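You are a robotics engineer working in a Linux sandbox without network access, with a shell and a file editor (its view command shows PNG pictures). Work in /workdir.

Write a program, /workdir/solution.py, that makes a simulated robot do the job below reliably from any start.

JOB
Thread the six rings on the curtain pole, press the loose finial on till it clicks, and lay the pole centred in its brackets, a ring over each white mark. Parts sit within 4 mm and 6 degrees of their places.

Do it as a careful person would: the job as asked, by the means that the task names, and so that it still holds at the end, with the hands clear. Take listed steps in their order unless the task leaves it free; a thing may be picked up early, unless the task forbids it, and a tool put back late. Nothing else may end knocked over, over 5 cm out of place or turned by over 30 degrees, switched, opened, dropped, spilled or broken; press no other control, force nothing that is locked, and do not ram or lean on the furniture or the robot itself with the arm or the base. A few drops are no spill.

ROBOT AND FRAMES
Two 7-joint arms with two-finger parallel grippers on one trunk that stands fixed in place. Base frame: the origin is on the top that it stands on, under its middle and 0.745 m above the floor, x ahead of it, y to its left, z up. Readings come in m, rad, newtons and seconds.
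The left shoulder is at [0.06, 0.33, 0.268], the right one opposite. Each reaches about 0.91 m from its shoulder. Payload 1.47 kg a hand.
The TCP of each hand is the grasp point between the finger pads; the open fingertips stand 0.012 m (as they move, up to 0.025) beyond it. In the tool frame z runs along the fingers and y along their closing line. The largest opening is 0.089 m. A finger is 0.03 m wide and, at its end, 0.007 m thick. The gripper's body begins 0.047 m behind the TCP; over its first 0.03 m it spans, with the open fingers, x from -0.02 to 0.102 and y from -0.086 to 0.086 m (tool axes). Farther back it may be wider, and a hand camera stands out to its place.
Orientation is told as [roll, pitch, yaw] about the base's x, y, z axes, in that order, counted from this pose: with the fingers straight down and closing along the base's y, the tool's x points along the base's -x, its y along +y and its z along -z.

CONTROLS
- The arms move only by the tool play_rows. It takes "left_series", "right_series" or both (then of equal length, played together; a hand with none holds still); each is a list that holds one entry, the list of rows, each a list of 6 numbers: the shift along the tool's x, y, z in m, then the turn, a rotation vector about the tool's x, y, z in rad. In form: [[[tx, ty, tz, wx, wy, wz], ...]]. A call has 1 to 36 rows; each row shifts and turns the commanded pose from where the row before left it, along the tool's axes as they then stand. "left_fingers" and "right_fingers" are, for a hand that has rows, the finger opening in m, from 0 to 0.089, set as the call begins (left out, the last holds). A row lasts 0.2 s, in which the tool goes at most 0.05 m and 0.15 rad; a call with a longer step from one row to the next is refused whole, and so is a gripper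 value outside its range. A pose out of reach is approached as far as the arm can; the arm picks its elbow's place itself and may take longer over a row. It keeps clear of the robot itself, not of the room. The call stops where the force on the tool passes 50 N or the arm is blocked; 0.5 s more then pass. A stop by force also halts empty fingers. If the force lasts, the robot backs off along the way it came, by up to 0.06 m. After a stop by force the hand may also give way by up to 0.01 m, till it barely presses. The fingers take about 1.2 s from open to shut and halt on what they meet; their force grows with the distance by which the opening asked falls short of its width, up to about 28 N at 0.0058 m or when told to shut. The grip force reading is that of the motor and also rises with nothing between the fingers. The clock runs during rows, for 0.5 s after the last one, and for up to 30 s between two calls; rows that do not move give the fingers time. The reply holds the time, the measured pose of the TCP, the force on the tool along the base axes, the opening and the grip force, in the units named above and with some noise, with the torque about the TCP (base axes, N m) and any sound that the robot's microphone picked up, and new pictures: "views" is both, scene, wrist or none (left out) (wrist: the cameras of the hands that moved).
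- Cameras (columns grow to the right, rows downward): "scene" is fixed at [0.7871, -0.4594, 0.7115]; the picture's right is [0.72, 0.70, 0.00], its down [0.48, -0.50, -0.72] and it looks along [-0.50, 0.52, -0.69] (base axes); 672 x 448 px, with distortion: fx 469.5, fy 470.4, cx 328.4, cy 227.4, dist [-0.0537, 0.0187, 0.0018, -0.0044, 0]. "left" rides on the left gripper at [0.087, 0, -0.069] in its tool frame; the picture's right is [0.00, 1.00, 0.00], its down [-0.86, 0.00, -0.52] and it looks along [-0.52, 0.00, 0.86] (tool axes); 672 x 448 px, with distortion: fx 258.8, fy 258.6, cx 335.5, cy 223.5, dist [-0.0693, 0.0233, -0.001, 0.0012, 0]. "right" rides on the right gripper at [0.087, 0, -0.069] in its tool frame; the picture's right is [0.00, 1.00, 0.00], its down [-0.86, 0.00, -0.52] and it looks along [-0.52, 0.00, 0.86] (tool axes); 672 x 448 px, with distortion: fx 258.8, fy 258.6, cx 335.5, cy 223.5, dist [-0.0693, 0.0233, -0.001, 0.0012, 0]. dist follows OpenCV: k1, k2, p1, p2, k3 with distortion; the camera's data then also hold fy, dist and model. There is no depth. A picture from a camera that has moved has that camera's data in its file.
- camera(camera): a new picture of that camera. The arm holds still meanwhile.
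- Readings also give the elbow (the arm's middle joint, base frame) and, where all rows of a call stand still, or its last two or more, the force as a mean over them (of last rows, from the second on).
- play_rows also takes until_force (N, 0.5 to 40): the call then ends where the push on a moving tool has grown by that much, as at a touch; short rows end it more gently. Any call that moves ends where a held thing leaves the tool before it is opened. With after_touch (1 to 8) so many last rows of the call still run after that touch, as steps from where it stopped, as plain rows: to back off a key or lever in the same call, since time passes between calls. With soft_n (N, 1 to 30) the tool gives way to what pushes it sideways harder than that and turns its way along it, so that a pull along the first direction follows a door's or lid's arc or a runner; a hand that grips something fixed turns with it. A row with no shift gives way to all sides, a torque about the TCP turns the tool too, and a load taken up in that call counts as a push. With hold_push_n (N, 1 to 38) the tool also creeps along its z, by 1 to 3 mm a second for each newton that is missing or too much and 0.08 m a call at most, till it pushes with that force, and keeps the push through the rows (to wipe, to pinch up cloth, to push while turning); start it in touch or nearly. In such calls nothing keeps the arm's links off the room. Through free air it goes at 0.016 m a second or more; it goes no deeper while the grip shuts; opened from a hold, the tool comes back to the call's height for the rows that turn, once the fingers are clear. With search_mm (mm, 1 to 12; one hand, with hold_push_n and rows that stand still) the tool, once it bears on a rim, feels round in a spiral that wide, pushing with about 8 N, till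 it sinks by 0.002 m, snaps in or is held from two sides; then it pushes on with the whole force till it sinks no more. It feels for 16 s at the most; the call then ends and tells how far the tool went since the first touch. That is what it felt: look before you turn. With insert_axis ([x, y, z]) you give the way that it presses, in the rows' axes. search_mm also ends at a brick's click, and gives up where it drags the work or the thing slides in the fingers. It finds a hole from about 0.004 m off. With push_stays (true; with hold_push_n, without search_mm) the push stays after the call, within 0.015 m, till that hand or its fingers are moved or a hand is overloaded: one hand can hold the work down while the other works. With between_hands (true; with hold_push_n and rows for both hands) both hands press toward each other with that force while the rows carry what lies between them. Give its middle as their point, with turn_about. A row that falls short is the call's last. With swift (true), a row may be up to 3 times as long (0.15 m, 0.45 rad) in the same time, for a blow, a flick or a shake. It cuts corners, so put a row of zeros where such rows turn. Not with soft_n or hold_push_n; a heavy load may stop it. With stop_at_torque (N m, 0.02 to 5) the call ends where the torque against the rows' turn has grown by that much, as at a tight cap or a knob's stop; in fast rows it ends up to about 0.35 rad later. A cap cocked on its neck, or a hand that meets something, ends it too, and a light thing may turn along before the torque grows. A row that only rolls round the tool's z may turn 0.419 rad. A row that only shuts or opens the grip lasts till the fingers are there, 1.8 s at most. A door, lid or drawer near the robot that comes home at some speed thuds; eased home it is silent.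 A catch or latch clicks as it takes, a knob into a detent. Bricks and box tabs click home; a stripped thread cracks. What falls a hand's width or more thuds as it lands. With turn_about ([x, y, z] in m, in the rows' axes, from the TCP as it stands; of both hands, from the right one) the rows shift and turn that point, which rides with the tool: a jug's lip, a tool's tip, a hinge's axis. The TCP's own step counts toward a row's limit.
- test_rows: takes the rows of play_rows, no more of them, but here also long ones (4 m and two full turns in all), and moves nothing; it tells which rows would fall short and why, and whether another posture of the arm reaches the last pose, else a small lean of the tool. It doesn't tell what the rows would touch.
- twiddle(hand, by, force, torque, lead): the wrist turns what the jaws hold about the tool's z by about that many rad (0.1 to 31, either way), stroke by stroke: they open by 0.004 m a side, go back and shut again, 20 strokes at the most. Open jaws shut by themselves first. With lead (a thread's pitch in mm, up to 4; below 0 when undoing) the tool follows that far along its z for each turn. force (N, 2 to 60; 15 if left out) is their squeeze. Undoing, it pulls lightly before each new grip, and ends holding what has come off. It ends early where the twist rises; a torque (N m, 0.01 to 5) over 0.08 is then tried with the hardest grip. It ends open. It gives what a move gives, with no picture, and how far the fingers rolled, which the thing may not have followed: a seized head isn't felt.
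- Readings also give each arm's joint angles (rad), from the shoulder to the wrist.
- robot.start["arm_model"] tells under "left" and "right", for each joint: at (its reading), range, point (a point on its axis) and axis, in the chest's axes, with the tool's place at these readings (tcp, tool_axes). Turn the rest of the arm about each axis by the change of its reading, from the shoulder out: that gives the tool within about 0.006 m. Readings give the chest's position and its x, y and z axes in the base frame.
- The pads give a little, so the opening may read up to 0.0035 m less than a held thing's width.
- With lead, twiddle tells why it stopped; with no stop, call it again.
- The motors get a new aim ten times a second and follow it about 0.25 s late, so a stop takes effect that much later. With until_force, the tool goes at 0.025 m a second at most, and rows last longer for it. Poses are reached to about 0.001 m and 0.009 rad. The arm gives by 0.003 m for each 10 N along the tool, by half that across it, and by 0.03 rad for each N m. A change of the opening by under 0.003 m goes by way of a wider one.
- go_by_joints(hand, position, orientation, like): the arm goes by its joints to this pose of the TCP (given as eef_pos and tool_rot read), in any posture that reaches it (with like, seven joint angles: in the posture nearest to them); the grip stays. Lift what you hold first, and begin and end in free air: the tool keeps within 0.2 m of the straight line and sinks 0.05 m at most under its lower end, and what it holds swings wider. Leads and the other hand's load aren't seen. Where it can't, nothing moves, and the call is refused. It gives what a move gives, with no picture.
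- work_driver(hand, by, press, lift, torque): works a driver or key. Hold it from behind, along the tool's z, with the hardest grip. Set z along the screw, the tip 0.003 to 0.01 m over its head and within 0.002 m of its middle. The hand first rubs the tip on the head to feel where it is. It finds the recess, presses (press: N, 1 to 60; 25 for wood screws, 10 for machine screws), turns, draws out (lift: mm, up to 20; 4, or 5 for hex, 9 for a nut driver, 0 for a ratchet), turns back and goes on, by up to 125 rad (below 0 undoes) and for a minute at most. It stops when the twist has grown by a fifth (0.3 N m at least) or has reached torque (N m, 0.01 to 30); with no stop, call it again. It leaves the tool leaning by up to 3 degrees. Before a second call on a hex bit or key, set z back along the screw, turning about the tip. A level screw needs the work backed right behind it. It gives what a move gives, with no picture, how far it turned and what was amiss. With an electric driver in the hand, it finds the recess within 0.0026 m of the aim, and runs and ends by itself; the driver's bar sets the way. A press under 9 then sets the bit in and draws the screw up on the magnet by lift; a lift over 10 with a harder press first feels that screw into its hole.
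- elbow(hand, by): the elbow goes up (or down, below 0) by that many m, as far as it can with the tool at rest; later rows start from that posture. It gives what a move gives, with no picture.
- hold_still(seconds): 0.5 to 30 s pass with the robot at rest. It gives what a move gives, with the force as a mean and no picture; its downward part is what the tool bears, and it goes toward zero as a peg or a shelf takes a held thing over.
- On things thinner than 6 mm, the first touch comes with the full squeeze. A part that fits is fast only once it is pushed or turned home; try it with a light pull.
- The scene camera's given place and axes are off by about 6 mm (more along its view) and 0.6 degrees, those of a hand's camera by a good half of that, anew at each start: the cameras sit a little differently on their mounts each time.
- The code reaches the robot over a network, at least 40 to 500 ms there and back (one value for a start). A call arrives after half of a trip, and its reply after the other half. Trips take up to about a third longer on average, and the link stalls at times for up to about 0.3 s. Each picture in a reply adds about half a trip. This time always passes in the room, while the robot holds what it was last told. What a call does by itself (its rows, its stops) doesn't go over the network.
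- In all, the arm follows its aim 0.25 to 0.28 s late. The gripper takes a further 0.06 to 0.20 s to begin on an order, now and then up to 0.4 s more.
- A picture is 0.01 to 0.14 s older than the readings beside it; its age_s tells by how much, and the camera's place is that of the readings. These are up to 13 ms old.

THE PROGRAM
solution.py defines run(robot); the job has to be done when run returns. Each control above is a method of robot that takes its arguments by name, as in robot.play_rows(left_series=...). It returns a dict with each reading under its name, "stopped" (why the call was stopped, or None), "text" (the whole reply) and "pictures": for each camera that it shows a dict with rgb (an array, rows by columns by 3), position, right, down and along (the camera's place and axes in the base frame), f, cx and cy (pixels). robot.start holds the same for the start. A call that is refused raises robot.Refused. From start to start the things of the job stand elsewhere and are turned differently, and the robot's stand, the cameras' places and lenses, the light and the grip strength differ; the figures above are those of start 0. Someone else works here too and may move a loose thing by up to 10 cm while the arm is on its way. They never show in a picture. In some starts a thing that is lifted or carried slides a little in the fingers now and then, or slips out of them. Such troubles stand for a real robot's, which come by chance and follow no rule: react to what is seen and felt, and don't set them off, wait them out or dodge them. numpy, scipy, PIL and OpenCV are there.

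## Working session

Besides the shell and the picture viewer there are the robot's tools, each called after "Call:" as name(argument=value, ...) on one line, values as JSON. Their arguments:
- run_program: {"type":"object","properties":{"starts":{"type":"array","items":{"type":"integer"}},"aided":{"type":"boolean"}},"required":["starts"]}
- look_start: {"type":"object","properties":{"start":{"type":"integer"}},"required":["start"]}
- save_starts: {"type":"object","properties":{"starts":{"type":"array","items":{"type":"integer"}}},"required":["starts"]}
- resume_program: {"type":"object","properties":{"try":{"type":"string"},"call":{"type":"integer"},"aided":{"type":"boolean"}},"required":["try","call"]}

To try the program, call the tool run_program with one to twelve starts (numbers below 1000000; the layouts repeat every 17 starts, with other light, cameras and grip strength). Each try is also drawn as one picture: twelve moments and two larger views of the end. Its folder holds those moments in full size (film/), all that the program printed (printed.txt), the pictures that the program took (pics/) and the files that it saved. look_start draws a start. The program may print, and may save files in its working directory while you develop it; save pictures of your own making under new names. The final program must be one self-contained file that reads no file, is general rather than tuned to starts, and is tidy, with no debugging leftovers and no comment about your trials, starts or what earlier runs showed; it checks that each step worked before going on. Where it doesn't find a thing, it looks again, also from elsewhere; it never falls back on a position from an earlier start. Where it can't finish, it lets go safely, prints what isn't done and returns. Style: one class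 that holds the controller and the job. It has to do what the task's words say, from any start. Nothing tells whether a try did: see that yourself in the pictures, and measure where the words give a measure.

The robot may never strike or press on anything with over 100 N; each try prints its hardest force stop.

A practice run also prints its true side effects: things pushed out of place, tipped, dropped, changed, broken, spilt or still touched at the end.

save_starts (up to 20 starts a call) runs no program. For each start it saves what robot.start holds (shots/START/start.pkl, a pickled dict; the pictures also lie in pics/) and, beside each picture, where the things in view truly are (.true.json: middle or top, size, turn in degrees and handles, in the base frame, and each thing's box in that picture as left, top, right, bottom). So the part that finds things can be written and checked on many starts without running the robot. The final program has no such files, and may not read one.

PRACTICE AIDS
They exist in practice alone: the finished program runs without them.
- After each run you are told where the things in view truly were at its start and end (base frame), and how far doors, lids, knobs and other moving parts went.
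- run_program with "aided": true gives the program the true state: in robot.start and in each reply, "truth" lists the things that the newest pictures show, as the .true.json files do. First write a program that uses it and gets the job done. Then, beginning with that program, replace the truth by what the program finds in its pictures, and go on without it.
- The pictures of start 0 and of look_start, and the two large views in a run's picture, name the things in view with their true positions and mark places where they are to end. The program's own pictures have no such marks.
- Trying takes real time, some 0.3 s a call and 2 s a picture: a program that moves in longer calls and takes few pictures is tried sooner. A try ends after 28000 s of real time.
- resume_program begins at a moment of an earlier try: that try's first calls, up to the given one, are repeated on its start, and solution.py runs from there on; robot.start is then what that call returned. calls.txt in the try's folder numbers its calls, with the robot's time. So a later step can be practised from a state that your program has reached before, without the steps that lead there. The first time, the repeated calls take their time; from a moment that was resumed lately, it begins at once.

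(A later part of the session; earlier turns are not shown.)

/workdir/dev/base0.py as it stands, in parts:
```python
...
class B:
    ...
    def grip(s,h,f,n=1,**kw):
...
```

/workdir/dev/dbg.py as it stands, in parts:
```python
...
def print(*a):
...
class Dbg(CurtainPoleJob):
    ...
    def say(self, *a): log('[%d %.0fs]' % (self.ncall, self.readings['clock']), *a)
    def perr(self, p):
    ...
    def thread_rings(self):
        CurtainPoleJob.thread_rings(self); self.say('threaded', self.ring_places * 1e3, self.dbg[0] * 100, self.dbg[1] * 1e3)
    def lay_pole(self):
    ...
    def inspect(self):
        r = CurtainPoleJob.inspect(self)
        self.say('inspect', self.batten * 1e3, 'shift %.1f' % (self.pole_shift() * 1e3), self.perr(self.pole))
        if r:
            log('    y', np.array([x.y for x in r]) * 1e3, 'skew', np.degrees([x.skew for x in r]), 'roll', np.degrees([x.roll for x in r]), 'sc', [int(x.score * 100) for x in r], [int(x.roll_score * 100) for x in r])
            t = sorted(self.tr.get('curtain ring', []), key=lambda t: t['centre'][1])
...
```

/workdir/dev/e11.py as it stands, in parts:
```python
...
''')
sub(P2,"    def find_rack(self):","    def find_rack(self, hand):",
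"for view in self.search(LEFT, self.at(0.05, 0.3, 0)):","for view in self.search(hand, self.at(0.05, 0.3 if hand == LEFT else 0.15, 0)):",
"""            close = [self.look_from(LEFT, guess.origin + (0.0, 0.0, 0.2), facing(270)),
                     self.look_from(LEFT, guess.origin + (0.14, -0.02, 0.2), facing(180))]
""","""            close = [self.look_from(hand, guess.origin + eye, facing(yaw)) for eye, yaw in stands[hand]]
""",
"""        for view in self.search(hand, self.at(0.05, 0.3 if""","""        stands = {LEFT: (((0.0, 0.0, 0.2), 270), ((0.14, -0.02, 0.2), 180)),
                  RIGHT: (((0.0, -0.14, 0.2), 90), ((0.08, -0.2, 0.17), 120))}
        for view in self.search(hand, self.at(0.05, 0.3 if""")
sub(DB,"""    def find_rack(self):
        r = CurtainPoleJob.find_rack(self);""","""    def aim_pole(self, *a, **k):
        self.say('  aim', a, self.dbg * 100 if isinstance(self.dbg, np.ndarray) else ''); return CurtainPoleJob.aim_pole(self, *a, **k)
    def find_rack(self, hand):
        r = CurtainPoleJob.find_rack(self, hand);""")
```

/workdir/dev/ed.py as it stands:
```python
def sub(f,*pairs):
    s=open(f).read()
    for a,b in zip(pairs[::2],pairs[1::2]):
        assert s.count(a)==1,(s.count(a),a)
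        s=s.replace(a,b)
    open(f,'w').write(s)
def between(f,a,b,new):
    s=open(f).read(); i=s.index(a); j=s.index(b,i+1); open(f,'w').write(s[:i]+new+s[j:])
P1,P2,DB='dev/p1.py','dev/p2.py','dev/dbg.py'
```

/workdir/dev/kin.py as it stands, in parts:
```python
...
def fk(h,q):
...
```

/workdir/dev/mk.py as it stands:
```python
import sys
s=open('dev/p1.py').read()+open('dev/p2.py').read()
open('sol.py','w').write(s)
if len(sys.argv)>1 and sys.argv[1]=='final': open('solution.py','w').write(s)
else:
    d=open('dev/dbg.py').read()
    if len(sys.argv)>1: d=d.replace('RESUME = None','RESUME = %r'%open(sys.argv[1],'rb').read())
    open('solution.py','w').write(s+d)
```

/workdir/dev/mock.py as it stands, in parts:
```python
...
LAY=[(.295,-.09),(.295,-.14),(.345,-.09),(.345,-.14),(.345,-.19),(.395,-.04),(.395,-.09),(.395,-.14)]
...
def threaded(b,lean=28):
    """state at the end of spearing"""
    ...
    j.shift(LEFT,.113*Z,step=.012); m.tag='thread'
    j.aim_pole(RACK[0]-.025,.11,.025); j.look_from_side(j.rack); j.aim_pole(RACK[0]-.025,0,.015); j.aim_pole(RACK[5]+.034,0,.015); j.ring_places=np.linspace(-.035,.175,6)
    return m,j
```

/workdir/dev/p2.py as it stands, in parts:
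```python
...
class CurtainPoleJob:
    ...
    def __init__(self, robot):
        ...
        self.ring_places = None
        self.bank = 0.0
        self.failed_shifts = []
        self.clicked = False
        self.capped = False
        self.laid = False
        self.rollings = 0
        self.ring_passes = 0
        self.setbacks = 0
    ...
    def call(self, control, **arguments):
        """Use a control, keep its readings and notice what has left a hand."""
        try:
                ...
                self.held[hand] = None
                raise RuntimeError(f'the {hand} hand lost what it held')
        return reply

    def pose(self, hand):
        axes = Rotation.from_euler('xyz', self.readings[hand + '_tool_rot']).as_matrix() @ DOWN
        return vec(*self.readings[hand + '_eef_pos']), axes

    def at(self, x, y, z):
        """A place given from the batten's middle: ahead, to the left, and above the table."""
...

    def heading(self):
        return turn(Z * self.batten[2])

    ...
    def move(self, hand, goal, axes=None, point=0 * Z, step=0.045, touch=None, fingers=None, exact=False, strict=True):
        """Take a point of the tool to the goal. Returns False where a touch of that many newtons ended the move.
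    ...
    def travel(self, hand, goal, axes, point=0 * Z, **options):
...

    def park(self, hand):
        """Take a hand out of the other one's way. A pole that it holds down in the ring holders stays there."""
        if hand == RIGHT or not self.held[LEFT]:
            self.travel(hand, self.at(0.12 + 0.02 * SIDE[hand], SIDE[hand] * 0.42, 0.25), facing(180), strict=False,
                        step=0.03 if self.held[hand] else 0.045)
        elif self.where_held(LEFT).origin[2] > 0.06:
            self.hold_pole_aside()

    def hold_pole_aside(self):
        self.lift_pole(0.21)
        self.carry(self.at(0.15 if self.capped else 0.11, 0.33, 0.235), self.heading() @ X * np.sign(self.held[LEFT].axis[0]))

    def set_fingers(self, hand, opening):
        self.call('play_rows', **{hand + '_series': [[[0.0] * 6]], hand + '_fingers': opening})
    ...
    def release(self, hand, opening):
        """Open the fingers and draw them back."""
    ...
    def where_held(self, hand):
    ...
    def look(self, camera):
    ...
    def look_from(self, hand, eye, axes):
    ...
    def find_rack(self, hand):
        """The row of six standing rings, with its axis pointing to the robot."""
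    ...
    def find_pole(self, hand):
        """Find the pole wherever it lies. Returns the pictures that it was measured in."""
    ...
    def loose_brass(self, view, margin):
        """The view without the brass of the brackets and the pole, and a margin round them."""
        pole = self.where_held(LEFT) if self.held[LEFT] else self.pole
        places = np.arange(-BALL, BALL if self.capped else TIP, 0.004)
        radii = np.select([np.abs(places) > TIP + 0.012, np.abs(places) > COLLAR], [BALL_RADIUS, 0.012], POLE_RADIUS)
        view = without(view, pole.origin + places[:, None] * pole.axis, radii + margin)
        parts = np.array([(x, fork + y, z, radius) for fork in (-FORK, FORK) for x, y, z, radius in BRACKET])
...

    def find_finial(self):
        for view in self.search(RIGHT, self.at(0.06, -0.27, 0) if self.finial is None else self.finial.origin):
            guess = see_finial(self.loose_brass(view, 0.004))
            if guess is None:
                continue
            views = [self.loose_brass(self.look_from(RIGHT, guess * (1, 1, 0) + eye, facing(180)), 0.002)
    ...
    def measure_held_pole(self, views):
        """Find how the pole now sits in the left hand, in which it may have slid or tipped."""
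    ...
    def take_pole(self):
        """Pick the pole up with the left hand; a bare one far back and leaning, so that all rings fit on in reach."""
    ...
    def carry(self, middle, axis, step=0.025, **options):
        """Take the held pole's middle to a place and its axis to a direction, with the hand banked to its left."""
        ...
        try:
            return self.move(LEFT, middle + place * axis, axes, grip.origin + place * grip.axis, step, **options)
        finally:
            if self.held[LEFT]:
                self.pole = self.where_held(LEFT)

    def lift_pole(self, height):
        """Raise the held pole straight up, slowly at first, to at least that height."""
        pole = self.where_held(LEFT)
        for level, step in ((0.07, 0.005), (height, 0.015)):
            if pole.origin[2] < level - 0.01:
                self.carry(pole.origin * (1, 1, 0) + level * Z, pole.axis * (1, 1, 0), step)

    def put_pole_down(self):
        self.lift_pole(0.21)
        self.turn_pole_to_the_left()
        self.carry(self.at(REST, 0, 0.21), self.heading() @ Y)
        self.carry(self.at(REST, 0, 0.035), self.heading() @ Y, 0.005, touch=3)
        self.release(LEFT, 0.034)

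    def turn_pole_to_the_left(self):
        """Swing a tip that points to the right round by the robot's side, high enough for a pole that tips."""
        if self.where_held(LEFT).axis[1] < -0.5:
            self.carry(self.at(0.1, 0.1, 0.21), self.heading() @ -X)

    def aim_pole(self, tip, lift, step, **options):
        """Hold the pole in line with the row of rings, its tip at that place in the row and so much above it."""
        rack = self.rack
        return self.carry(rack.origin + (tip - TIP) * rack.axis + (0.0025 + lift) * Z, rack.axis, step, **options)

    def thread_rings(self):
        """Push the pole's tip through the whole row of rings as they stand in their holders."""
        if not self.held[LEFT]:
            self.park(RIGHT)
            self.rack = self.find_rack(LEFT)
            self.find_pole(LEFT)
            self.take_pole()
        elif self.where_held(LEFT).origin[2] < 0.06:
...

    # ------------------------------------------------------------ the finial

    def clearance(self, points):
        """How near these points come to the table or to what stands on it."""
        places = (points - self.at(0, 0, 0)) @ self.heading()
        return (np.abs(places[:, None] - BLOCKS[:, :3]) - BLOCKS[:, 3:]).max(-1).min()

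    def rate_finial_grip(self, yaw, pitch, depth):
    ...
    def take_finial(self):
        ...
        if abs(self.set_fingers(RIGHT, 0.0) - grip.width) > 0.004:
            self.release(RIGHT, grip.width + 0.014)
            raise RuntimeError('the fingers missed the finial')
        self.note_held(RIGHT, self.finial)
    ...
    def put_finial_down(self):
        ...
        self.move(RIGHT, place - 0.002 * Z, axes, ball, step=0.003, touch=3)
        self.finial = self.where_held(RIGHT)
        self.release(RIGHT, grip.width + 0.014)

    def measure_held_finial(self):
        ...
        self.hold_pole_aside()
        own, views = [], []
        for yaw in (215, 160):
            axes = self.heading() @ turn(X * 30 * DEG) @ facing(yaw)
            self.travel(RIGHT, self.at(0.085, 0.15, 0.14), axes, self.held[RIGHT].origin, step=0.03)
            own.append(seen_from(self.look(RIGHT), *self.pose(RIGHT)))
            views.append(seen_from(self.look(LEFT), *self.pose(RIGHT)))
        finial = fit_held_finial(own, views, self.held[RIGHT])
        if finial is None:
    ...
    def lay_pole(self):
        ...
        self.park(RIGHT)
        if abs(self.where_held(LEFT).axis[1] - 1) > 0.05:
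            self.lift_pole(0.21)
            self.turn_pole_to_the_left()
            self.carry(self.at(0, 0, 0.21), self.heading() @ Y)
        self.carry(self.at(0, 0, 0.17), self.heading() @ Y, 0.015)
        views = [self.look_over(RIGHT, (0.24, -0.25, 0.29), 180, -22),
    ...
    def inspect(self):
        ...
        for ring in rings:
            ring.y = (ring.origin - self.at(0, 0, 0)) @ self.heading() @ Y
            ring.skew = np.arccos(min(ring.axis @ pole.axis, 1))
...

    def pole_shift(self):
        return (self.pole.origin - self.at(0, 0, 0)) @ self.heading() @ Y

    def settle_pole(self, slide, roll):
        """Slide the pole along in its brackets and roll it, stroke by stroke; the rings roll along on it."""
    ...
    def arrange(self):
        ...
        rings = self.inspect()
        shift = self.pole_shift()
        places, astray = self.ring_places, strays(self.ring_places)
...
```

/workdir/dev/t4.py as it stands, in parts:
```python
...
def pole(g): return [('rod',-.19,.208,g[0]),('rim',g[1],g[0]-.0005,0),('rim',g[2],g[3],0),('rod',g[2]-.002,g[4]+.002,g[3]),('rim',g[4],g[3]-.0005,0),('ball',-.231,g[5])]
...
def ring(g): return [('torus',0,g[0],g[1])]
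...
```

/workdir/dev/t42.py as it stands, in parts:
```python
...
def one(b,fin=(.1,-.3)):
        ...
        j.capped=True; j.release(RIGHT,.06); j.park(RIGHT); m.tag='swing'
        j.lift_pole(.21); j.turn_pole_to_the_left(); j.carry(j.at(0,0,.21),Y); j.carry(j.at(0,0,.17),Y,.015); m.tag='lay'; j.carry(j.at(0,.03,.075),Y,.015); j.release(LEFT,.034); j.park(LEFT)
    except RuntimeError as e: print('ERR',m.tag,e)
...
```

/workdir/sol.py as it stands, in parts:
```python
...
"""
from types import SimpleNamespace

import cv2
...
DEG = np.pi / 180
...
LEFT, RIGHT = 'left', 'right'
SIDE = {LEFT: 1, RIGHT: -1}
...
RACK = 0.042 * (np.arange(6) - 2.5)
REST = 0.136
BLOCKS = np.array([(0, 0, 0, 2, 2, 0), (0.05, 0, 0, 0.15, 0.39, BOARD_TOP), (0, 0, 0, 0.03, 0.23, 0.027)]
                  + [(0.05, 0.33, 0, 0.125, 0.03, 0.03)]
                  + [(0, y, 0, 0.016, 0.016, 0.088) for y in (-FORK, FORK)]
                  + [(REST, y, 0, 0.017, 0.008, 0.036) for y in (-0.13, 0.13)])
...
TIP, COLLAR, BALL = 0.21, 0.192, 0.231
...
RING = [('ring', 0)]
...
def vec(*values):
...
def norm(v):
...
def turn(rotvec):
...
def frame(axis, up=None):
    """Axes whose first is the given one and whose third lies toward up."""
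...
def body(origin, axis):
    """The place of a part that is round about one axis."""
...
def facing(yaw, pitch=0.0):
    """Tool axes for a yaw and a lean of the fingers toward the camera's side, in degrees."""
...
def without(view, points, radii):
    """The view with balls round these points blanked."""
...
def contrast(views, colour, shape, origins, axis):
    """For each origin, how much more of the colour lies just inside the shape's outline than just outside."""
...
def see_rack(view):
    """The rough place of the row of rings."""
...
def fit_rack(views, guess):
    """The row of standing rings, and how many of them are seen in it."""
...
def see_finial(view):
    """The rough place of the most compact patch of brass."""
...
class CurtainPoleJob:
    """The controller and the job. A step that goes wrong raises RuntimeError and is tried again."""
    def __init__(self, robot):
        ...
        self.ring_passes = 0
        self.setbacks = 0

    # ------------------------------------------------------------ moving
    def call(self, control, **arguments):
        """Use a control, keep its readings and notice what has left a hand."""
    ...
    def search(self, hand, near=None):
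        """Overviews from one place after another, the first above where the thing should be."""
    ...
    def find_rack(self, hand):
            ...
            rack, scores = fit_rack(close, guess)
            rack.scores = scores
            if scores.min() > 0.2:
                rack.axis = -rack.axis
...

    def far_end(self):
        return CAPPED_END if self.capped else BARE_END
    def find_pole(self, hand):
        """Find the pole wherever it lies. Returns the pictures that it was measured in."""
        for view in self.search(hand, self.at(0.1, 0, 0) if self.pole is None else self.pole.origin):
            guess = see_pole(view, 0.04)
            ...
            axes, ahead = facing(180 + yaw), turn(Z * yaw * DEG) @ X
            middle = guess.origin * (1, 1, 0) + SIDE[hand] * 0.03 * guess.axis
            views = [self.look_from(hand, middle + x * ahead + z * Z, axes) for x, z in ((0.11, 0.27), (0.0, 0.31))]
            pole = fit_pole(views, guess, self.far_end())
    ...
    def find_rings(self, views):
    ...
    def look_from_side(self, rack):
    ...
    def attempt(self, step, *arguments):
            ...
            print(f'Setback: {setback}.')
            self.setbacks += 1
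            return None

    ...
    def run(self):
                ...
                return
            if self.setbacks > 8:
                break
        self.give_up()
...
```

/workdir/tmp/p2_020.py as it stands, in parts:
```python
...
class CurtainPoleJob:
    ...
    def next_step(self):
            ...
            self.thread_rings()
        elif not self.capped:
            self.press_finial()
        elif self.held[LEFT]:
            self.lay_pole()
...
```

```bash
cd /workdir && for r in 020 025 027 033; do for d in runs/${r}_*; do echo "$d: $(grep -h Setback $d/printed.txt | cut -c9-60 | uniq -c | tr -s ' ' | tr '\n' ';')"; done; done; grep -h "held pole" runs/0{25,27,33}*/log.txt | awk '{gsub(/\[/,"[ "); print}' | python3 -c "
import sys,re,numpy as np
n=0
for l in sys.stdin:
    m=re.search(r'tip moved \[(.*?)\]',l); v=np.array(m.group(1).split(),float); n+=1
    if np.linalg.norm(v)>8: print(l[:130].strip())
print(n)" | head -70
```

```text
runs/020_start0:  1 the right hand lost what it held.; 1 the right arm was stopped (stopped in row 1 (right ; 1 the right arm was stopped (stopped in row 2 (right ; 3 the right arm fell short.;
runs/020_start1: 
runs/020_start11: 
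runs/020_start13: 
runs/020_start14:  2 the pole came down on something.; 1 the left arm was stopped (stopped in row 8 (left ha; 3 the right arm was stopped (stopped in row 5 (left h;
runs/020_start15: 
runs/020_start2: 
runs/020_start4: 
runs/020_start5:  1 the left hand lost what it held.; 1 the pole came down on something.;
runs/020_start6: 
runs/020_start8:  6 the right arm was stopped (stopped in row 4 (right ;
runs/020_start9:  1 the right hand lost what it held.; 1 the pole came down on something.;
runs/025_start17:  1 the left hand lost what it held.; 1 the right hand lost what it held.; 3 the finial did not click.; 1 the right hand lost what it held.; 1 the pole came down on something.;
runs/025_start20:  1 the right hand lost what it held.;
runs/025_start22:  1 the right hand lost what it held.;
runs/025_start24:  1 the finial is no longer where it was.;
runs/025_start25: 
runs/025_start26: 
runs/025_start27: 
runs/025_start28: 
runs/025_start29: 
runs/025_start30:  1 the finial did not click.;
runs/025_start31:  1 the pole came down on something.;
runs/025_start33:  1 the pole came down on something.;
runs/027_start34: 
runs/027_start35:  1 the left hand lost what it held.; 1 the right hand lost what it held.; 1 the finial did not click.;
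runs/027_start36: 
runs/027_start37: 
runs/027_start38:  1 the right hand lost what it held.;
runs/027_start39: 
runs/027_start40:  5 the pole came down on something.;
runs/027_start41: 
runs/027_start42:  1 the right hand lost what it held.;
runs/027_start43: 
runs/027_start44: 
runs/027_start45: 
runs/033_start46:  1 the left arm fell short.;
runs/033_start47: 
runs/033_start48:  1 the right hand lost what it held.; 1 the left arm was stopped (stopped in row 6 (left ha; 7 the left arm was stopped (stopped in row 2 (left ha;
runs/033_start49: 
runs/033_start50: 
runs/033_start51:  1 the left arm fell short.;
runs/033_start52: 
runs/033_start53: 
runs/033_start54:  1 the left arm fell short.;
runs/033_start58:  1 the pole met a ring.; 1 the rings were no longer where they had been.; 1 the left arm fell short.;
runs/033_start60:  1 the right hand lost what it held.; 4 the loose finial was not found.; 1 the left hand lost what it held.; 2 the left arm was stopped (stopped in row 3 (left ha; 1 the left arm was stopped (stopped in row 4 (left ha;
runs/033_start61: 
[ 75 119s]  held pole tip moved [ 22.4  0.7 -0.2] err [ 23.2  0.5  0.2] tilt 89.8/90 yaw 180.0/-91.0 0.70
[ 84 129s]  held pole tip moved [ -10.   -0.3  -0.4] err [  8.1 -0.3  1.2] tilt 89.8/90 yaw -179.9/-90.0 0.76
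[ 209 336s]  held pole tip moved [  -1.7  -6.2 -65.8] err [ -1.3 -0.1 -0.4] tilt 102.8/103 yaw 90.2/-131.0 0.69
[ 73 122s]  held pole tip moved [  -0.5  -0.6 -13.1] err [  2.  -0.8 -1.1] tilt 91.8/92 yaw 179.8/-80.0 0.67
[ 173 290s]  held pole tip moved [   1.4  -0.3 -22.6] err [ -0.1 -0.2  0.9] tilt 94.5/94 yaw 89.6/-160.0 0.64
[ 171 255s]  held pole tip moved [  -0.8  -0.1 -25.7] err [  0.3 -0.5  0.9] tilt 94.6/95 yaw 90.1/-158.0 0.67
[ 156 301s]  held pole tip moved [  -0.3  11.4 -60.3] err [  0.2 16.2 -2.9] tilt 101.2/101 yaw 90.0/-133.0 0.50
[ 159 305s]  held pole tip moved [  -0.1 -16.1  -3. ] err [ 0.  0.1 0.2] tilt 90.6/91 yaw 89.9/-176.0 0.72
[ 130 177s]  held pole tip moved [  -1.1  -0.8 -16.4] err [ -0.3 -1.4  2.3] tilt 93.9/93 yaw -90.1/18.0 0.29
[ 84 140s]  held pole tip moved [   1.1   1.5 -15.1] err [  1.5  0.6 -0.2] tilt 92.4/92 yaw 179.3/-78.0 0.71
[ 140 236s]  held pole tip moved [   0.2  -1.7 -14.3] err [ -0.1 -0.3  2.9] tilt 93.1/92 yaw -90.4/12.0 0.32
[ 171 293s]  held pole tip moved [  -0.9  -1.1 -11.6] err [ -0.  -0.4 -0.3] tilt 91.8/92 yaw 90.0/-171.0 0.69
[ 203 347s]  held pole tip moved [   0.9  -0.7 -17.3] err [ -0.5  0.1  0.2] tilt 93.3/93 yaw 89.1/-164.0 0.66
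[ 159 232s]  held pole tip moved [  -1.2  -2.5 -41.3] err [ -0.8  0.5  0.1] tilt 98.0/98 yaw 90.0/-145.0 0.65
[ 186 271s]  held pole tip moved [  -0.4  -5.4 -60.9] err [ -0.7 -0.3 -0.1] tilt 102.0/102 yaw 90.0/-134.0 0.66
[ 174 251s]  held pole tip moved [  -1.7  -0.6 -20.8] err [ -1.6 -0.  -0.7] tilt 93.4/93 yaw 89.6/-160.0 0.64
[ 205 344s]  held pole tip moved [  -0.5   0.4 -16.1] err [  0.3 -0.   0.3] tilt 93.0/93 yaw -89.9/15.0 0.33
[ 293 516s]  held pole tip moved [  -0.1   1.6 -33.8] err [  0.2 -0.2  1.9] tilt 96.9/96 yaw -89.8/30.0 0.33
[ 217 363s]  held pole tip moved [  -0.2  -0.9 -10.2] err [ -0.3 -0.  -0.1] tilt 91.8/92 yaw 89.8/-171.0 0.67
[ 140 204s]  held pole tip moved [  -0.4   0.4 -10. ] err [ -0.3  0.4 -0.2] tilt 91.6/92 yaw -89.9/8.0 0.32
[ 167 249s]  held pole tip moved [  -0.2 -14.9 -91.2] err [ -1.1 -0.9 -0.1] tilt 107.9/108 yaw 89.7/-122.0 0.64
[ 195 292s]  held pole tip moved [  -0.1   0.2 -11.5] err [ -1.1 -1.1 -0.1] tilt 92.2/92 yaw 89.9/-169.0 0.66
[ 76 132s]  held pole tip moved [  -0.1   0.  -17.7] err [  0.  -0.4  0.7] tilt 93.5/93 yaw -179.8/-72.0 0.78
[ 170 304s]  held pole tip moved [  -0.7  -1.6 -21.8] err [  0.4 -0.4  0.9] tilt 94.1/94 yaw 90.0/-160.0 0.66
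[ 208 348s]  held pole tip moved [  -0.4  -1.2 -27.2] err [ -0.3 -0.4  0.5] tilt 94.9/95 yaw 90.0/-156.0 0.70
[ 176 258s]  held pole tip moved [  6.6 -0.9 -6.6] err [  0.4 -0.7 -0.2] tilt 91.1/91 yaw 88.5/-4.0 0.65
[ 171 245s]  held pole tip moved [  15.8  -1.9 -23. ] err [  0.6 -0.5  0.3] tilt 94.3/94 yaw 87.1/-12.0 0.64
[ 76 132s]  held pole tip moved [   0.8  -0.3 -10.6] err [  1.2 -0.4  0.2] tilt 92.1/92 yaw 179.7/-71.0 0.65
[ 143 270s]  held pole tip moved [  -6.7   0.2 -11.6] err [ 0.4 0.2 0.7] tilt 92.3/92 yaw -91.5/174.0 0.32
[ 201 377s]  held pole tip moved [  31.7  -4.8 -40.9] err [  1.8 -0.6  1. ] tilt 98.0/98 yaw 83.9/-22.0 0.67
[ 77 131s]  held pole tip moved [  -0.4   0.1 -17.4] err [  0.5 -0.2  0.2] tilt 93.0/93 yaw -179.8/-75.0 0.68
[ 86 143s]  held pole tip moved [  -0.3   0.2 -11.8] err [  0.3 -0.2  1. ] tilt 92.1/92 yaw -179.8/-78.0 0.75
[ 170 258s]  held pole tip moved [  7.5 -0.1 -9.8] err [ 1.4 0.2 1.2] tilt 91.7/92 yaw 89.5/-4.0 0.65
381
```

```bash
cd /workdir && python3 - <<'E'
import sys; sys.path.insert(0,'dev')
from ed import *
sub(P2,
"""                raise RuntimeError(f'the {hand} hand lost what it held')
        return reply
""","""                raise RuntimeError(f'the {hand} hand lost what it held')
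        if self.held[LEFT]:
            self.pole = self.where_held(LEFT)
        if self.held[RIGHT]:
            self.finial = self.where_held(RIGHT)
        return reply
""",
'''"""Use a control, keep its readings and notice what has left a hand."""''',
'''"""Use a control, keep its readings, follow what the hands hold and notice what has left them."""''',
"""    def heading(self):
""","""    def place_of(self, points):
        return (points - self.at(0, 0, 0)) @ self.heading()

    def heading(self):
""",
"""        places = (points - self.at(0, 0, 0)) @ self.heading()
        return (np.abs(places[:, None] - BLOCKS[:, :3]) - BLOCKS[:, 3:]).max(-1).min()
""","""        return (np.abs(self.place_of(points)[:, None] - BLOCKS[:, :3]) - BLOCKS[:, 3:]).max(-1).min()
""",
"ring.y = (ring.origin - self.at(0, 0, 0)) @ self.heading() @ Y","ring.y = self.place_of(ring.origin)[1]",
"""    def pole_shift(self):
        return (self.pole.origin - self.at(0, 0, 0)) @ self.heading() @ Y

""","",
"shift = self.pole_shift()","shift = self.place_of(self.pole.origin)[1]",
"""        try:
            return self.move(LEFT, middle + place * axis, axes, grip.origin + place * grip.axis, step, **options)
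        finally:
            if self.held[LEFT]:
                self.pole = self.where_held(LEFT)
""","""        return self.move(LEFT, middle + place * axis, axes, grip.origin + place * grip.axis, step, **options)
""",
"""        self.finial = self.where_held(RIGHT)
        self.release(RIGHT, grip.width + 0.014)
""","""        self.release(RIGHT, grip.width + 0.014)
""",
"""        self.bank = 0.0
        self.hold_pole_aside()
        own, views = [], []
        for yaw in (215, 160):
            axes = self.heading() @ turn(X * 30 * DEG) @ facing(yaw)
            self.travel(RIGHT, self.at(0.085, 0.15, 0.14), axes, self.held[RIGHT].origin, step=0.03)
""","""        own, views = [], []
        for yaw in (215, 160):
            axes = self.heading() @ turn(X * 30 * DEG) @ facing(yaw)
            self.travel(RIGHT, self.at(0.065, -0.08, 0.12), axes, self.held[RIGHT].origin, step=0.022)
            if not views:
                self.hold_pole_across()
""",
"""        if abs(self.where_held(LEFT).axis[1] - 1) > 0.05:
            self.lift_pole(0.21)
            self.turn_pole_to_the_left()
            self.carry(self.at(0, 0, 0.21), self.heading() @ Y)
        self.carry(self.at(0, 0, 0.17)""","""        self.hold_pole_along(0)
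        self.carry(self.at(0, 0, 0.17)""",
"""        pole = self.where_held(LEFT) if self.held[LEFT] else self.pole
        places = np.arange(-BALL""","""        places = np.arange(-BALL""",
"view = without(view, pole.origin + places[:, None] * pole.axis, radii + margin)","view = without(view, self.pole.origin + places[:, None] * self.pole.axis, radii + margin)",
"""            guess = see_finial(self.loose_brass(view, 0.004))
            if guess is None:
""","""            guess = see_finial(self.loose_brass(view, 0.004))
            if guess is None or self.place_of(guess)[1] > 0.22:
""",
"""    def find_finial(self):
""","""    def find_finial(self):
        \"\"\"Find the finial wherever it lies, short of the left hand's place.\"\"\"
""",
)
between(P2,"    def park(self, hand):","    def set_fingers(",'''    def park(self, hand):
        """Take a hand out of the other one's way; a pole with rings goes low over the empty ring holders."""
        if hand == RIGHT or not self.held[LEFT]:
            self.travel(hand, self.at(0.12 + 0.02 * SIDE[hand], SIDE[hand] * 0.42, 0.25), facing(180), strict=False,
                        step=0.03 if self.held[hand] else 0.045)
        elif self.ring_places is not None and not self.over_holders():
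            self.hold_pole_across()
            self.carry(self.at(0.15 if self.capped else 0.125, 0.33, 0.09), self.pole.axis * (1, 1, 0), 0.015)

''')
between(P2,"    def lift_pole(self, height):","    def aim_pole(",'''    def lift_pole(self, height):
        """Raise the held pole straight up, slowly at first, to at least that height."""
        for level, step in ((0.075, 0.005), (height, 0.015)):
            if self.pole.origin[2] < level - 0.01:
                self.carry(self.pole.origin * (1, 1, 0) + level * Z, self.pole.axis * (1, 1, 0), step)

    def over_holders(self):
        return abs(self.place_of(self.pole.origin)[1] - 0.33) < 0.03 and abs(self.pole.axis[0]) > 0.95

    def hold_pole_across(self):
        """Hold the pole across the batten, high enough for a pole that tips and far enough out for the shoulder."""
        self.lift_pole(0.075 if self.over_holders() else 0.21)
        self.bank *= self.capped
        self.carry(self.at(0.09, 0.1, 0.215), self.heading() @ X * np.sign(self.held[LEFT].axis[0]))

    def hold_pole_along(self, x):
        """Hold the pole along the batten, its tip to the left; the tip swings round by the robot's side."""
        if self.pole.axis[1] < -0.5 or self.over_holders():
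            self.hold_pole_across()
        if self.pole.axis[1] < 0.95 or abs(self.place_of(self.pole.origin)[0] - x) > 0.03:
            self.lift_pole(0.17)
            self.carry(self.at(x, 0, 0.21), self.heading() @ Y)

    def put_pole_down(self):
        """Lay the pole back on its rests."""
        self.hold_pole_along(REST)
        self.carry(self.at(REST, 0, 0.08), self.heading() @ Y, 0.015)
        self.carry(self.at(REST, 0, 0.035), self.heading() @ Y, 0.005, touch=3)
        self.release(LEFT, 0.034)

''')
between(P2,"    def thread_rings(self):","    # ------------------------------------------------------------ the finial",'''    def line_up(self):
        """Measure the pole anew, line it up with the rings and make sure that they still stand in their row."""
        views = [self.look(RIGHT), self.look(LEFT)]
        self.measure_held_pole(views)
        if self.pole.origin[2] > 0.055:
            self.check_rack(views[0])
        self.aim_pole(self.tip_in_row(), 0, 0.008, exact=True)
        self.check_rack(self.look(RIGHT))

    def check_rack(self, view):
        rack = self.rack
        play = np.array([x * rack.axis + z * Z for x in (-0.003, 0, 0.003) for z in (0, 0.002)])
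        self.dbg = np.array([contrast([view], 'wood', RING, rack.origin + at * rack.axis + play, rack.axis).max() for at in RACK])
        if self.dbg.min() < 0.18:
            raise RuntimeError('the rings were no longer where they had been')

    def tip_in_row(self):
        return (self.pole.origin - self.rack.origin) @ self.rack.axis + TIP

    def push_pole(self, tip):
        """Push the tip on to that place in the row. After a touch it is eased back and lined up again."""
        for _ in range(3):
            self.line_up()
            if self.aim_pole(tip, 0, 0.005, touch=3):
                return
            self.aim_pole(self.tip_in_row() - 0.005, 0, 0.005)
        raise RuntimeError('the pole met a ring')

    def thread_rings(self):
        """Push the pole's tip through the whole row of rings as they stand in their holders."""
        start = RACK[0] - 0.025
        self.park(RIGHT)
        if self.held[LEFT]:
            if self.pole.origin[2] < 0.06:
                self.aim_pole(start, 0, 0.005)
            self.lift_pole(0.15)
            self.put_pole_down()
        self.find_rack()
        self.find_pole()
        self.take_pole()
        self.aim_pole(start, 0.11, 0.025)
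        side = frame(-self.rack.axis)
        self.look_from(RIGHT, self.rack.origin + side @ vec(0.11, -0.28, 0.16), side @ facing(90, -32))
        self.measure_held_pole([self.look(RIGHT), self.look(LEFT)])
        self.aim_pole(start, 0.035, 0.015)
        for tip in (RACK[0] - 0.015, RACK[2] + 0.015, RACK[5] + 0.034):
            self.push_pole(tip)
        self.line_up()
        places = TIP - self.tip_in_row() + RACK
        if places.max() > COLLAR - 0.008:
            raise RuntimeError('the pole is not through all rings')
        self.ring_places = places

''')
E
grep -n "find_rack\|find_pole" dev/p2.py dev/dbg.py dev/ov.py
```

```text
dev/p2.py:283:    def find_rack(self, hand):
dev/p2.py:302:    def find_pole(self, hand):
dev/p2.py:489:        self.find_rack()
dev/p2.py:490:        self.find_pole()
dev/p2.py:774:            self.find_rings(self.find_pole(LEFT))
dev/dbg.py:51:    def find_rack(self, hand):
dev/dbg.py:52:        r = CurtainPoleJob.find_rack(self, hand); self.say('rack', (r.origin - self.at(0, 0, 0)) * 1e3, r.axis * 1e3, r.scores * 100); return r
dev/dbg.py:53:    def find_pole(self, hand):
dev/dbg.py:54:        v = CurtainPoleJob.find_pole(self, hand); self.say('pole', (self.pole.origin - self.at(0, 0, 0)) * 1e3, self.perr(self.pole), '%.2f %.2f' % (self.pole.score, self.pole.support)); return v
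```

```bash
cd /workdir && python3 - <<'E'
import sys; sys.path.insert(0,'dev')
from ed import *
sub(P2,
"        self.bank *= self.capped\n","        if not self.capped:\n            self.bank = 0.0\n",
"""        views = [self.look(RIGHT), self.look(LEFT)]
        self.measure_held_pole(views)
        if self.pole.origin[2] > 0.055:
            self.check_rack(views[0])
        self.aim_pole(self.tip_in_row()""","""        self.measure_held_pole([self.look(RIGHT), self.look(LEFT)])
        self.aim_pole(self.tip_in_row()""",
"""        self.look_from(RIGHT, self.rack.origin + side @ vec(0.11, -0.28, 0.16), side @ facing(90, -32))
        self.measure_held_pole([self.look(RIGHT), self.look(LEFT)])
""","""        view = self.look_from(RIGHT, self.rack.origin + side @ vec(0.11, -0.28, 0.16), side @ facing(90, -32))
        self.check_rack(view)
        self.measure_held_pole([view, self.look(LEFT)])
""",
"self.find_rings(self.find_pole(LEFT))","self.find_rings(self.find_pole())",
"""    def find_pole(self, hand):
""","""    def find_pole(self):
""",
"for view in self.search(hand, self.at(0.1, 0, 0) if self.pole is None","for view in self.search(LEFT, self.at(0.1, 0, 0) if self.pole is None",
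"middle = guess.origin * (1, 1, 0) + SIDE[hand] * 0.03 * guess.axis","middle = guess.origin * (1, 1, 0) + 0.03 * guess.axis",
"views = [self.look_from(hand, middle + x * ahead","views = [self.look_from(LEFT, middle + x * ahead",
"""        self.setbacks = 0
""","""        self.setbacks = Counter()
""",
"self.setbacks += 1\n","self.setbacks[str(setback).split(' (')[0]] += 1\n",
"            if self.setbacks > 8:\n","            if sum(self.setbacks.values()) > 12 or max(self.setbacks.values(), default=0) > 3:\n",
)
between(P2,"    def find_rack(self, hand):","    def far_end(",'''    def find_rack(self):
        """Find the row of six standing rings. Its axis is made to point to the robot."""
        for view in self.search(LEFT, self.at(0.05, 0.3, 0)):
            guess = see_rack(view)
            if guess is None:
                continue
            views = [self.look_from(LEFT, guess.origin + eye, facing(yaw))
                     for eye, yaw in (((0.0, 0.0, 0.2), 270), ((0.14, -0.02, 0.2), 180))]
            rack, scores = fit_rack(views, guess)
            rack.scores = scores
            if scores.min() > 0.2:
                self.rack = body(rack.origin, -rack.axis)
                self.dbg = scores
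                return
        raise RuntimeError('six rings standing in a row were not found')

''')
sub(P2,"            rack.scores = scores\n","")
sub(P1,"from types import SimpleNamespace\n","from collections import Counter\nfrom types import SimpleNamespace\n")
between(DB,"    def find_rack(","    def find_finial(",'''    def find_rack(self):
        CurtainPoleJob.find_rack(self); r = self.rack; self.say('rack', (r.origin - self.at(0, 0, 0)) * 1e3, r.axis * 1e3, self.dbg * 100)
    def check_rack(self, view):
        try: CurtainPoleJob.check_rack(self, view)
        finally: self.say('  rack check', self.dbg * 100)
    def find_pole(self):
        v = CurtainPoleJob.find_pole(self); self.say('pole', (self.pole.origin - self.at(0, 0, 0)) * 1e3, self.perr(self.pole), '%.2f %.2f' % (self.pole.score, self.pole.support)); return v
''')
between(DB,"    def aim_pole(","    def find_rack(","")
sub(DB,"self.ring_places * 1e3, self.dbg[0] * 100, self.dbg[1] * 1e3)","self.ring_places * 1e3)","self.pole_shift() * 1e3","self.place_of(self.pole.origin)[1] * 1e3")
sub('dev/mock.py',"j.look_from_side(j.rack);","j.look_from(RIGHT, j.rack.origin + vec(0.11, -0.28, 0.16), facing(90, -32));")
sub('dev/t42.py',"j.lift_pole(.21); j.turn_pole_to_the_left(); j.carry(j.at(0,0,.21),Y);","j.hold_pole_along(0);")
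E
python3 dev/mk.py; OMP_NUM_THREADS=1 python3 dev/t42.py | grep -v "take\|thread\|pick"
```

```text
ERR swing the left arm fell short
295,-90   show        20s Lj1   51.. 162 j2   8 j7  -16..  54 | Rj1  -12..  25 j7  -52..   4 | side 292 rear 283 285 post 113 arms   73 pole-R  109 pole-base  172 mid x  121 fin x  100 z 140
295,-90   face        26s Lj1  154.. 175 j2 -24 j7   54.. 125 | Rj1    2..  21 j7 -135..   1 | side 253 rear 341 266 post 176 arms   78 pole-R   39 pole-base  171 mid x   90 fin x  117 z 180
295,-90   press       13s Lj1  171.. 171 j2 -24 j7  125.. 125 | Rj1  -33..   8 j7 -136.. -30 | side 253 rear 520 268 post 235 arms  200 pole-R  -10 pole-base  305 mid x   70 fin x   70 z 165
295,-90   swing        9s Lj1  170.. 175 j2 -45 j7   80.. 125 | Rj1  -33.. -33 j7  -30.. -30 | side 254 rear 492 333 post 245 arms  268 pole-R  197 pole-base  162 mid x  106 fin x  -99 z   0

295,-140  show        21s Lj1   70.. 150 j2   3 j7    5..  68 | Rj1  -14..  19 j7  -57..  -2 | side 239 rear 302 279 post 121 arms   73 pole-R  109 pole-base  180 mid x  121 fin x  100 z 140
295,-140  face        26s Lj1   67.. 129 j2   8 j7   64.. 106 | Rj1   -9..  15 j7 -136..  -5 | side 260 rear 344 254 post 116 arms   78 pole-R   40 pole-base  180 mid x   90 fin x  115 z 180
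295,-140  press       12s Lj1   67..  67 j2  27 j7  106.. 106 | Rj1  -35..  -3 j7 -136.. -35 | side 334 rear 460 283 post 182 arms  200 pole-R  -10 pole-base  306 mid x   70 fin x   70 z 165
295,-140  swing       14s Lj1   61..  78 j2   4 j7   27.. 109 | Rj1  -35.. -35 j7  -35.. -35 | side 258 rear 388 354 post 108 arms  105 pole-R  132 pole-base  131 mid x   90 fin x  -99 z   0
295,-140  lay         11s Lj1   55..  79 j2 -25 j7   23..  75 | Rj1  -35.. -35 j7  -35.. -35 | side  98 rear 342 354 post 117 arms  108 pole-R  158 pole-base  235 mid x    0 fin x  -99 z   0

345,-90   show        20s Lj1   37.. 130 j2   9 j7   -3..  47 | Rj1   -9..  17 j7  -57..   6 | side 301 rear 306 286 post 158 arms   73 pole-R  109 pole-base  216 mid x  121 fin x  100 z 140
345,-90   face        27s Lj1   58.. 125 j2   7 j7   47.. 100 | Rj1   -1..  25 j7 -131..  -2 | side 303 rear 310 232 post 135 arms   78 pole-R   40 pole-base  222 mid x   90 fin x  115 z 180
345,-90   press       12s Lj1   58..  58 j2  30 j7  100.. 100 | Rj1  -25..   4 j7 -132.. -25 | side 378 rear 437 249 post 204 arms  200 pole-R  -10 pole-base  355 mid x   70 fin x   70 z 165
345,-90   swing       14s Lj1   49..  66 j2  -0 j7   22.. 103 | Rj1  -25.. -25 j7  -25.. -25 | side 283 rear 341 319 post 153 arms  172 pole-R  132 pole-base  189 mid x   90 fin x  -99 z   0
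345,-90   lay         12s Lj1   48..  64 j2 -20 j7    8..  83 | Rj1  -25.. -25 j7  -25.. -25 | side 179 rear 303 319 post 167 arms  176 pole-R  158 pole-base  285 mid x    0 fin x  -99 z   0

345,-140  show        20s Lj1   55.. 115 j2  10 j7    7..  52 | Rj1  -11..  12 j7  -61..  -0 | side 265 rear 311 287 post 146 arms   73 pole-R  109 pole-base  229 mid x  121 fin x  100 z 140
345,-140  face        26s Lj1   54.. 106 j2  13 j7   51.. 105 | Rj1  -11..  12 j7 -131..  -7 | side 288 rear 333 225 post 136 arms   78 pole-R   40 pole-base  229 mid x   90 fin x  115 z 180
345,-140  press       12s Lj1   54..  54 j2  33 j7  105.. 105 | Rj1  -26..  -5 j7 -131.. -30 | side 336 rear 451 274 post 208 arms  200 pole-R  -10 pole-base  356 mid x   70 fin x   70 z 165
345,-140  swing       14s Lj1   48..  63 j2   7 j7   21.. 108 | Rj1  -26.. -26 j7  -30.. -30 | side 269 rear 356 338 post 139 arms  150 pole-R  132 pole-base  180 mid x   90 fin x  -99 z   0
345,-140  lay         10s Lj1   44..  63 j2 -16 j7   12..  72 | Rj1  -26.. -26 j7  -30.. -30 | side 150 rear 309 338 post 152 arms  154 pole-R  158 pole-base  285 mid x    0 fin x  -99 z   0

345,-190  show        20s Lj1   67.. 107 j2  13 j7   16..  55 | Rj1  -13..   9 j7  -66..   8 | side 238 rear 325 287 post 147 arms   73 pole-R  109 pole-base  236 mid x  121 fin x  100 z 140
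345,-190  face        26s Lj1   52..  93 j2  18 j7   55.. 110 | Rj1  -19..   9 j7 -131.. -12 | side 265 rear 347 236 post 132 arms   78 pole-R   40 pole-base  237 mid x   90 fin x  115 z 180
345,-190  press       12s Lj1   52..  52 j2  38 j7  110.. 110 | Rj1  -25.. -14 j7 -131.. -36 | side 300 rear 465 302 post 210 arms  200 pole-R  -10 pole-base  362 mid x   70 fin x   70 z 165
345,-190  swing       14s Lj1   48..  65 j2  15 j7   20.. 112 | Rj1  -25.. -25 j7  -36.. -36 | side 253 rear 371 359 post 127 arms  133 pole-R  132 pole-base  182 mid x   90 fin x  -99 z   0
345,-190  lay         10s Lj1   42..  66 j2 -10 j7   16..  62 | Rj1  -25.. -25 j7  -36.. -36 | side 125 rear 325 359 post 138 arms  134 pole-R  158 pole-base  285 mid x    0 fin x  -99 z   0

395,-40   show        17s Lj1   14..  98 j2   5 j7  -15..  45 | Rj1   -3..  10 j7  -53..   2 | side 324 rear 305 295 post 225 arms   73 pole-R  109 pole-base  249 mid x  121 fin x  100 z 140
395,-40   face        24s Lj1   48.. 102 j2   7 j7   45..  94 | Rj1    5..  19 j7 -127..   3 | side 350 rear 294 234 post 161 arms   78 pole-R   39 pole-base  272 mid x   90 fin x  115 z 180
395,-40   press       12s Lj1   48..  48 j2  34 j7   94..  94 | Rj1  -12..  10 j7 -127.. -16 | side 418 rear 421 233 post 233 arms  200 pole-R  -10 pole-base  405 mid x   70 fin x   70 z 165
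395,-40   swing       14s Lj1   38..  53 j2  -3 j7   13..  97 | Rj1  -12.. -12 j7  -16.. -16 | side 318 rear 291 296 post 196 arms  235 pole-R  132 pole-base  240 mid x   90 fin x  -99 z   0
395,-40   lay         10s Lj1   29..  51 j2 -15 j7   -6..  92 | Rj1  -12.. -12 j7  -16.. -16 | side 260 rear 253 296 post 207 arms  245 pole-R  158 pole-base  339 mid x    0 fin x  -99 z   0

395,-90   show        20s Lj1   31..  94 j2  12 j7   -6..  42 | Rj1   -6..   8 j7  -58..   7 | side 310 rear 303 286 post 185 arms   73 pole-R  109 pole-base  262 mid x  121 fin x  100 z 140
395,-90   face        25s Lj1   46..  94 j2  13 j7   42..  99 | Rj1   -2..  16 j7 -127..  -2 | side 336 rear 301 232 post 152 arms   78 pole-R   40 pole-base  271 mid x   90 fin x  115 z 180
395,-90   press       12s Lj1   46..  46 j2  37 j7   99..  99 | Rj1  -14..   2 j7 -127.. -22 | side 377 rear 429 247 post 232 arms  200 pole-R  -10 pole-base  405 mid x   70 fin x   70 z 165
395,-90   swing       14s Lj1   39..  54 j2   4 j7   14.. 101 | Rj1  -14.. -14 j7  -22.. -22 | side 299 rear 309 311 post 179 arms  211 pole-R  132 pole-base  237 mid x   90 fin x  -99 z   0
395,-90   lay         10s Lj1   33..  52 j2 -13 j7   -0..  80 | Rj1  -14.. -14 j7  -22.. -22 | side 218 rear 263 311 post 195 arms  219 pole-R  158 pole-base  335 mid x    0 fin x  -99 z   0

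395,-140  show        20s Lj1   46..  90 j2  15 j7    3..  47 | Rj1   -8..   4 j7  -63..   1 | side 288 rear 311 288 post 168 arms   73 pole-R  109 pole-base  278 mid x  121 fin x  100 z 140
395,-140  face        25s Lj1   44..  84 j2  18 j7   47.. 104 | Rj1   -9..   9 j7 -127..  -7 | side 307 rear 317 237 post 151 arms   78 pole-R   40 pole-base  278 mid x   90 fin x  115 z 180
395,-140  press       12s Lj1   44..  44 j2  41 j7  104.. 104 | Rj1  -13..  -5 j7 -127.. -29 | side 337 rear 442 267 post 232 arms  200 pole-R  -10 pole-base  405 mid x   70 fin x   70 z 165
395,-140  swing       14s Lj1   40..  56 j2  11 j7   15.. 105 | Rj1  -13.. -13 j7  -29.. -29 | side 279 rear 328 329 post 166 arms  189 pole-R  132 pole-base  232 mid x   90 fin x  -99 z   0
395,-140  lay         10s Lj1   32..  54 j2  -7 j7    6..  69 | Rj1  -13.. -13 j7  -29.. -29 | side 190 rear 281 329 post 180 arms  200 pole-R  158 pole-base  335 mid x    0 fin x  -99 z   0
```

```bash
cd /workdir && cat > dev/t43.py <<'E'
import sys; sys.path.insert(0,'dev')
from mock import *
import copy
def stats(m,b,i0):
    q=np.array([t[1] for t in m.trace[i0:]]); el=np.array([fk('left',x)[3][3] for x in q])
    return 'j1 %3.0f sd %3.0f po %3.0f'%(np.degrees(q[:,0].max()),1e3*(b[1]+.66-el[:,1].max()),1e3*np.hypot(*el[:,:2].T).min()-60)
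def trial(b,th,mid,elb,low):
    m,j=threaded(b); i0=len(m.trace); ax=turn(Z*th*DEG)@X
    try:
        if elb&1: j.call('elbow',hand=LEFT,by=.2)
        j.lift_pole(.075)
        if elb&2: j.call('elbow',hand=LEFT,by=.2)
        if low: j.carry(j.at(*low),ax)
        j.carry(j.at(*mid),ax); q=np.degrees(m.q['left'][:3]); j.bank=36*DEG; j.carry(j.at(.07,.21,.15),-Y)
        return stats(m,b,i0)+' (%4.0f %3.0f %4.0f)'%tuple(q)
    except RuntimeError as e: return 'FAIL'.ljust(36)
for th,mid,low in [(180,(.09,.1,.215),None),(165,(.12,.12,.215),None),(150,(.14,.12,.215),None),(135,(.15,.1,.215),None),(150,(.14,.07,.215),None),(150,(.14,.12,.19),None),(135,(.15,.07,.19),None),(150,(.16,.18,.19),None)]:
    for elb in (0,1,2):
        print(th,mid,elb,' | '.join(trial(b,th,mid,elb,low) for b in (LAY[0],LAY[1],LAY[2],LAY[4])))
E
OMP_NUM_THREADS=1 python3 dev/t43.py
```

```text
180 (0.09, 0.1, 0.215) 0 j1 175 sd 253 po 120 ( 160  13 -116) | j1 150 sd 239 po 130 ( 128   8  -80) | j1 130 sd 301 po 142 ( 125  13  -87) | j1 107 sd 238 po 133 (  93  20  -48)
180 (0.09, 0.1, 0.215) 1 j1 175 sd 253 po 120 ( 160  13 -116) | j1 150 sd 239 po 130 ( 128   8  -80) | j1 130 sd 301 po 142 ( 125  13  -87) | j1 107 sd 238 po 133 (  93  20  -48)
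180 (0.09, 0.1, 0.215) 2 j1 175 sd 253 po 120 ( 160  13 -116) | j1 150 sd 239 po 130 ( 128   8  -80) | j1 130 sd 301 po 142 ( 125  13  -87) | j1 107 sd 238 po 133 (  93  20  -48)
165 (0.12, 0.12, 0.215) 0 j1 155 sd 293 po 132 ( 151  13 -112) | j1 141 sd 251 po 123 ( 123   9  -80) | j1 121 sd 305 po 124 ( 113  12  -79) | j1  97 sd 241 po 133 (  85  19  -44)
165 (0.12, 0.12, 0.215) 1 j1 155 sd 293 po 132 ( 151  13 -112) | j1 141 sd 251 po 123 ( 123   9  -80) | j1 121 sd 305 po 124 ( 113  12  -79) | j1  97 sd 241 po 133 (  85  19  -44)
165 (0.12, 0.12, 0.215) 2 j1 155 sd 293 po 132 ( 151  13 -112) | j1 141 sd 251 po 123 ( 123   9  -80) | j1 121 sd 305 po 124 ( 113  12  -79) | j1  97 sd 241 po 133 (  85  19  -44)
150 (0.14, 0.12, 0.215) 0 j1 175 sd 253 po 117 ( 143   7 -105) | j1 133 sd 253 po 118 ( 110  11  -68) | j1 120 sd 304 po 113 (  97  12  -63) | j1  95 sd 245 po 129 (  77  21  -37)
150 (0.14, 0.12, 0.215) 1 j1 175 sd 253 po 117 ( 143   7 -105) | j1 133 sd 253 po 118 ( 110  11  -68) | j1 120 sd 304 po 113 (  97  12  -63) | j1  95 sd 245 po 129 (  77  21  -37)
150 (0.14, 0.12, 0.215) 2 j1 175 sd 253 po 117 ( 143   7 -105) | j1 133 sd 253 po 118 ( 110  11  -68) | j1 120 sd 304 po 113 (  97  12  -63) | j1  95 sd 245 po 129 (  77  21  -37)
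135 (0.15, 0.1, 0.215) 0 j1 150 sd 251 po 134 ( 144  -8 -104) | j1 128 sd 257 po 111 (  99  14  -57) | j1 117 sd 293 po 123 (  80  13  -45) | j1  97 sd 244 po 124 (  68  23  -27)
135 (0.15, 0.1, 0.215) 1 j1 150 sd 251 po 134 ( 144  -8 -104) | j1 128 sd 257 po 111 (  99  14  -57) | j1 117 sd 293 po 123 (  80  13  -45) | j1  97 sd 244 po 124 (  68  23  -27)
135 (0.15, 0.1, 0.215) 2 j1 150 sd 251 po 134 ( 144  -8 -104) | j1 128 sd 257 po 111 (  99  14  -57) | j1 117 sd 293 po 123 (  80  13  -45) | j1  97 sd 244 po 124 (  68  23  -27)
150 (0.14, 0.07, 0.215) 0 j1 141 sd 300 po 126 ( 111  11  -69) | j1 124 sd 261 po 130 (  98  17  -55) | j1 109 sd 305 po 141 (  90  18  -54) | j1  88 sd 252 po 128 (  72  26  -30)
150 (0.14, 0.07, 0.215) 1 j1 141 sd 300 po 126 ( 111  11  -69) | j1 124 sd 261 po 130 (  98  17  -55) | j1 109 sd 305 po 141 (  90  18  -54) | j1  88 sd 252 po 128 (  72  26  -30)
150 (0.14, 0.07, 0.215) 2 j1 141 sd 300 po 126 ( 111  11  -69) | j1 124 sd 261 po 130 (  98  17  -55) | j1 109 sd 305 po 141 (  90  18  -54) | j1  88 sd 252 po 128 (  72  26  -30)
150 (0.14, 0.12, 0.19) 0 j1 139 sd 293 po 104 ( 124   8  -86) | j1 125 sd 264 po 115 ( 103  13  -62) | j1 117 sd 305 po 110 (  88  13  -54) | j1  94 sd 249 po 125 (  73  22  -33)
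150 (0.14, 0.12, 0.19) 1 j1 139 sd 293 po 104 ( 124   8  -86) | j1 125 sd 264 po 115 ( 103  13  -62) | j1 117 sd 305 po 110 (  88  13  -54) | j1  94 sd 249 po 125 (  73  22  -33)
150 (0.14, 0.12, 0.19) 2 j1 139 sd 293 po 104 ( 124   8  -86) | j1 125 sd 264 po 115 ( 103  13  -62) | j1 117 sd 305 po 110 (  88  13  -54) | j1  94 sd 249 po 125 (  73  22  -33)
135 (0.15, 0.07, 0.19) 0 j1 132 sd 300 po 116 (  99  14  -58) | j1 119 sd 272 po 123 (  88  19  -44) | j1 112 sd 305 po 133 (  72  17  -35) | j1  94 sd 253 po 113 (  65  28  -23)
135 (0.15, 0.07, 0.19) 1 j1 132 sd 300 po 116 (  99  14  -58) | j1 119 sd 272 po 123 (  88  19  -44) | j1 112 sd 305 po 133 (  72  17  -35) | j1  94 sd 253 po 113 (  65  28  -23)
135 (0.15, 0.07, 0.19) 2 j1 132 sd 300 po 116 (  99  14  -58) | j1 119 sd 272 po 123 (  88  19  -44) | j1 112 sd 305 po 133 (  72  17  -35) | j1  94 sd 253 po 113 (  65  28  -23)
150 (0.16, 0.18, 0.19) 0 j1 175 sd 253 po  94 ( 138   9 -106) | j1 129 sd 253 po 100 ( 109   8  -73) | j1 115 sd 294 po 129 (  81   8  -53) | j1 100 sd 243 po 121 (  72  18  -36)
150 (0.16, 0.18, 0.19) 1 j1 175 sd 253 po  94 ( 138   9 -106) | j1 129 sd 253 po 100 ( 109   8  -73) | j1 115 sd 294 po 129 (  81   8  -53) | j1 100 sd 243 po 121 (  72  18  -36)
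150 (0.16, 0.18, 0.19) 2 j1 175 sd 253 po  94 ( 138   9 -106) | j1 129 sd 253 po 100 ( 109   8  -73) | j1 115 sd 294 po 129 (  81   8  -53) | j1 100 sd 243 po 121 (  72  18  -36)
```

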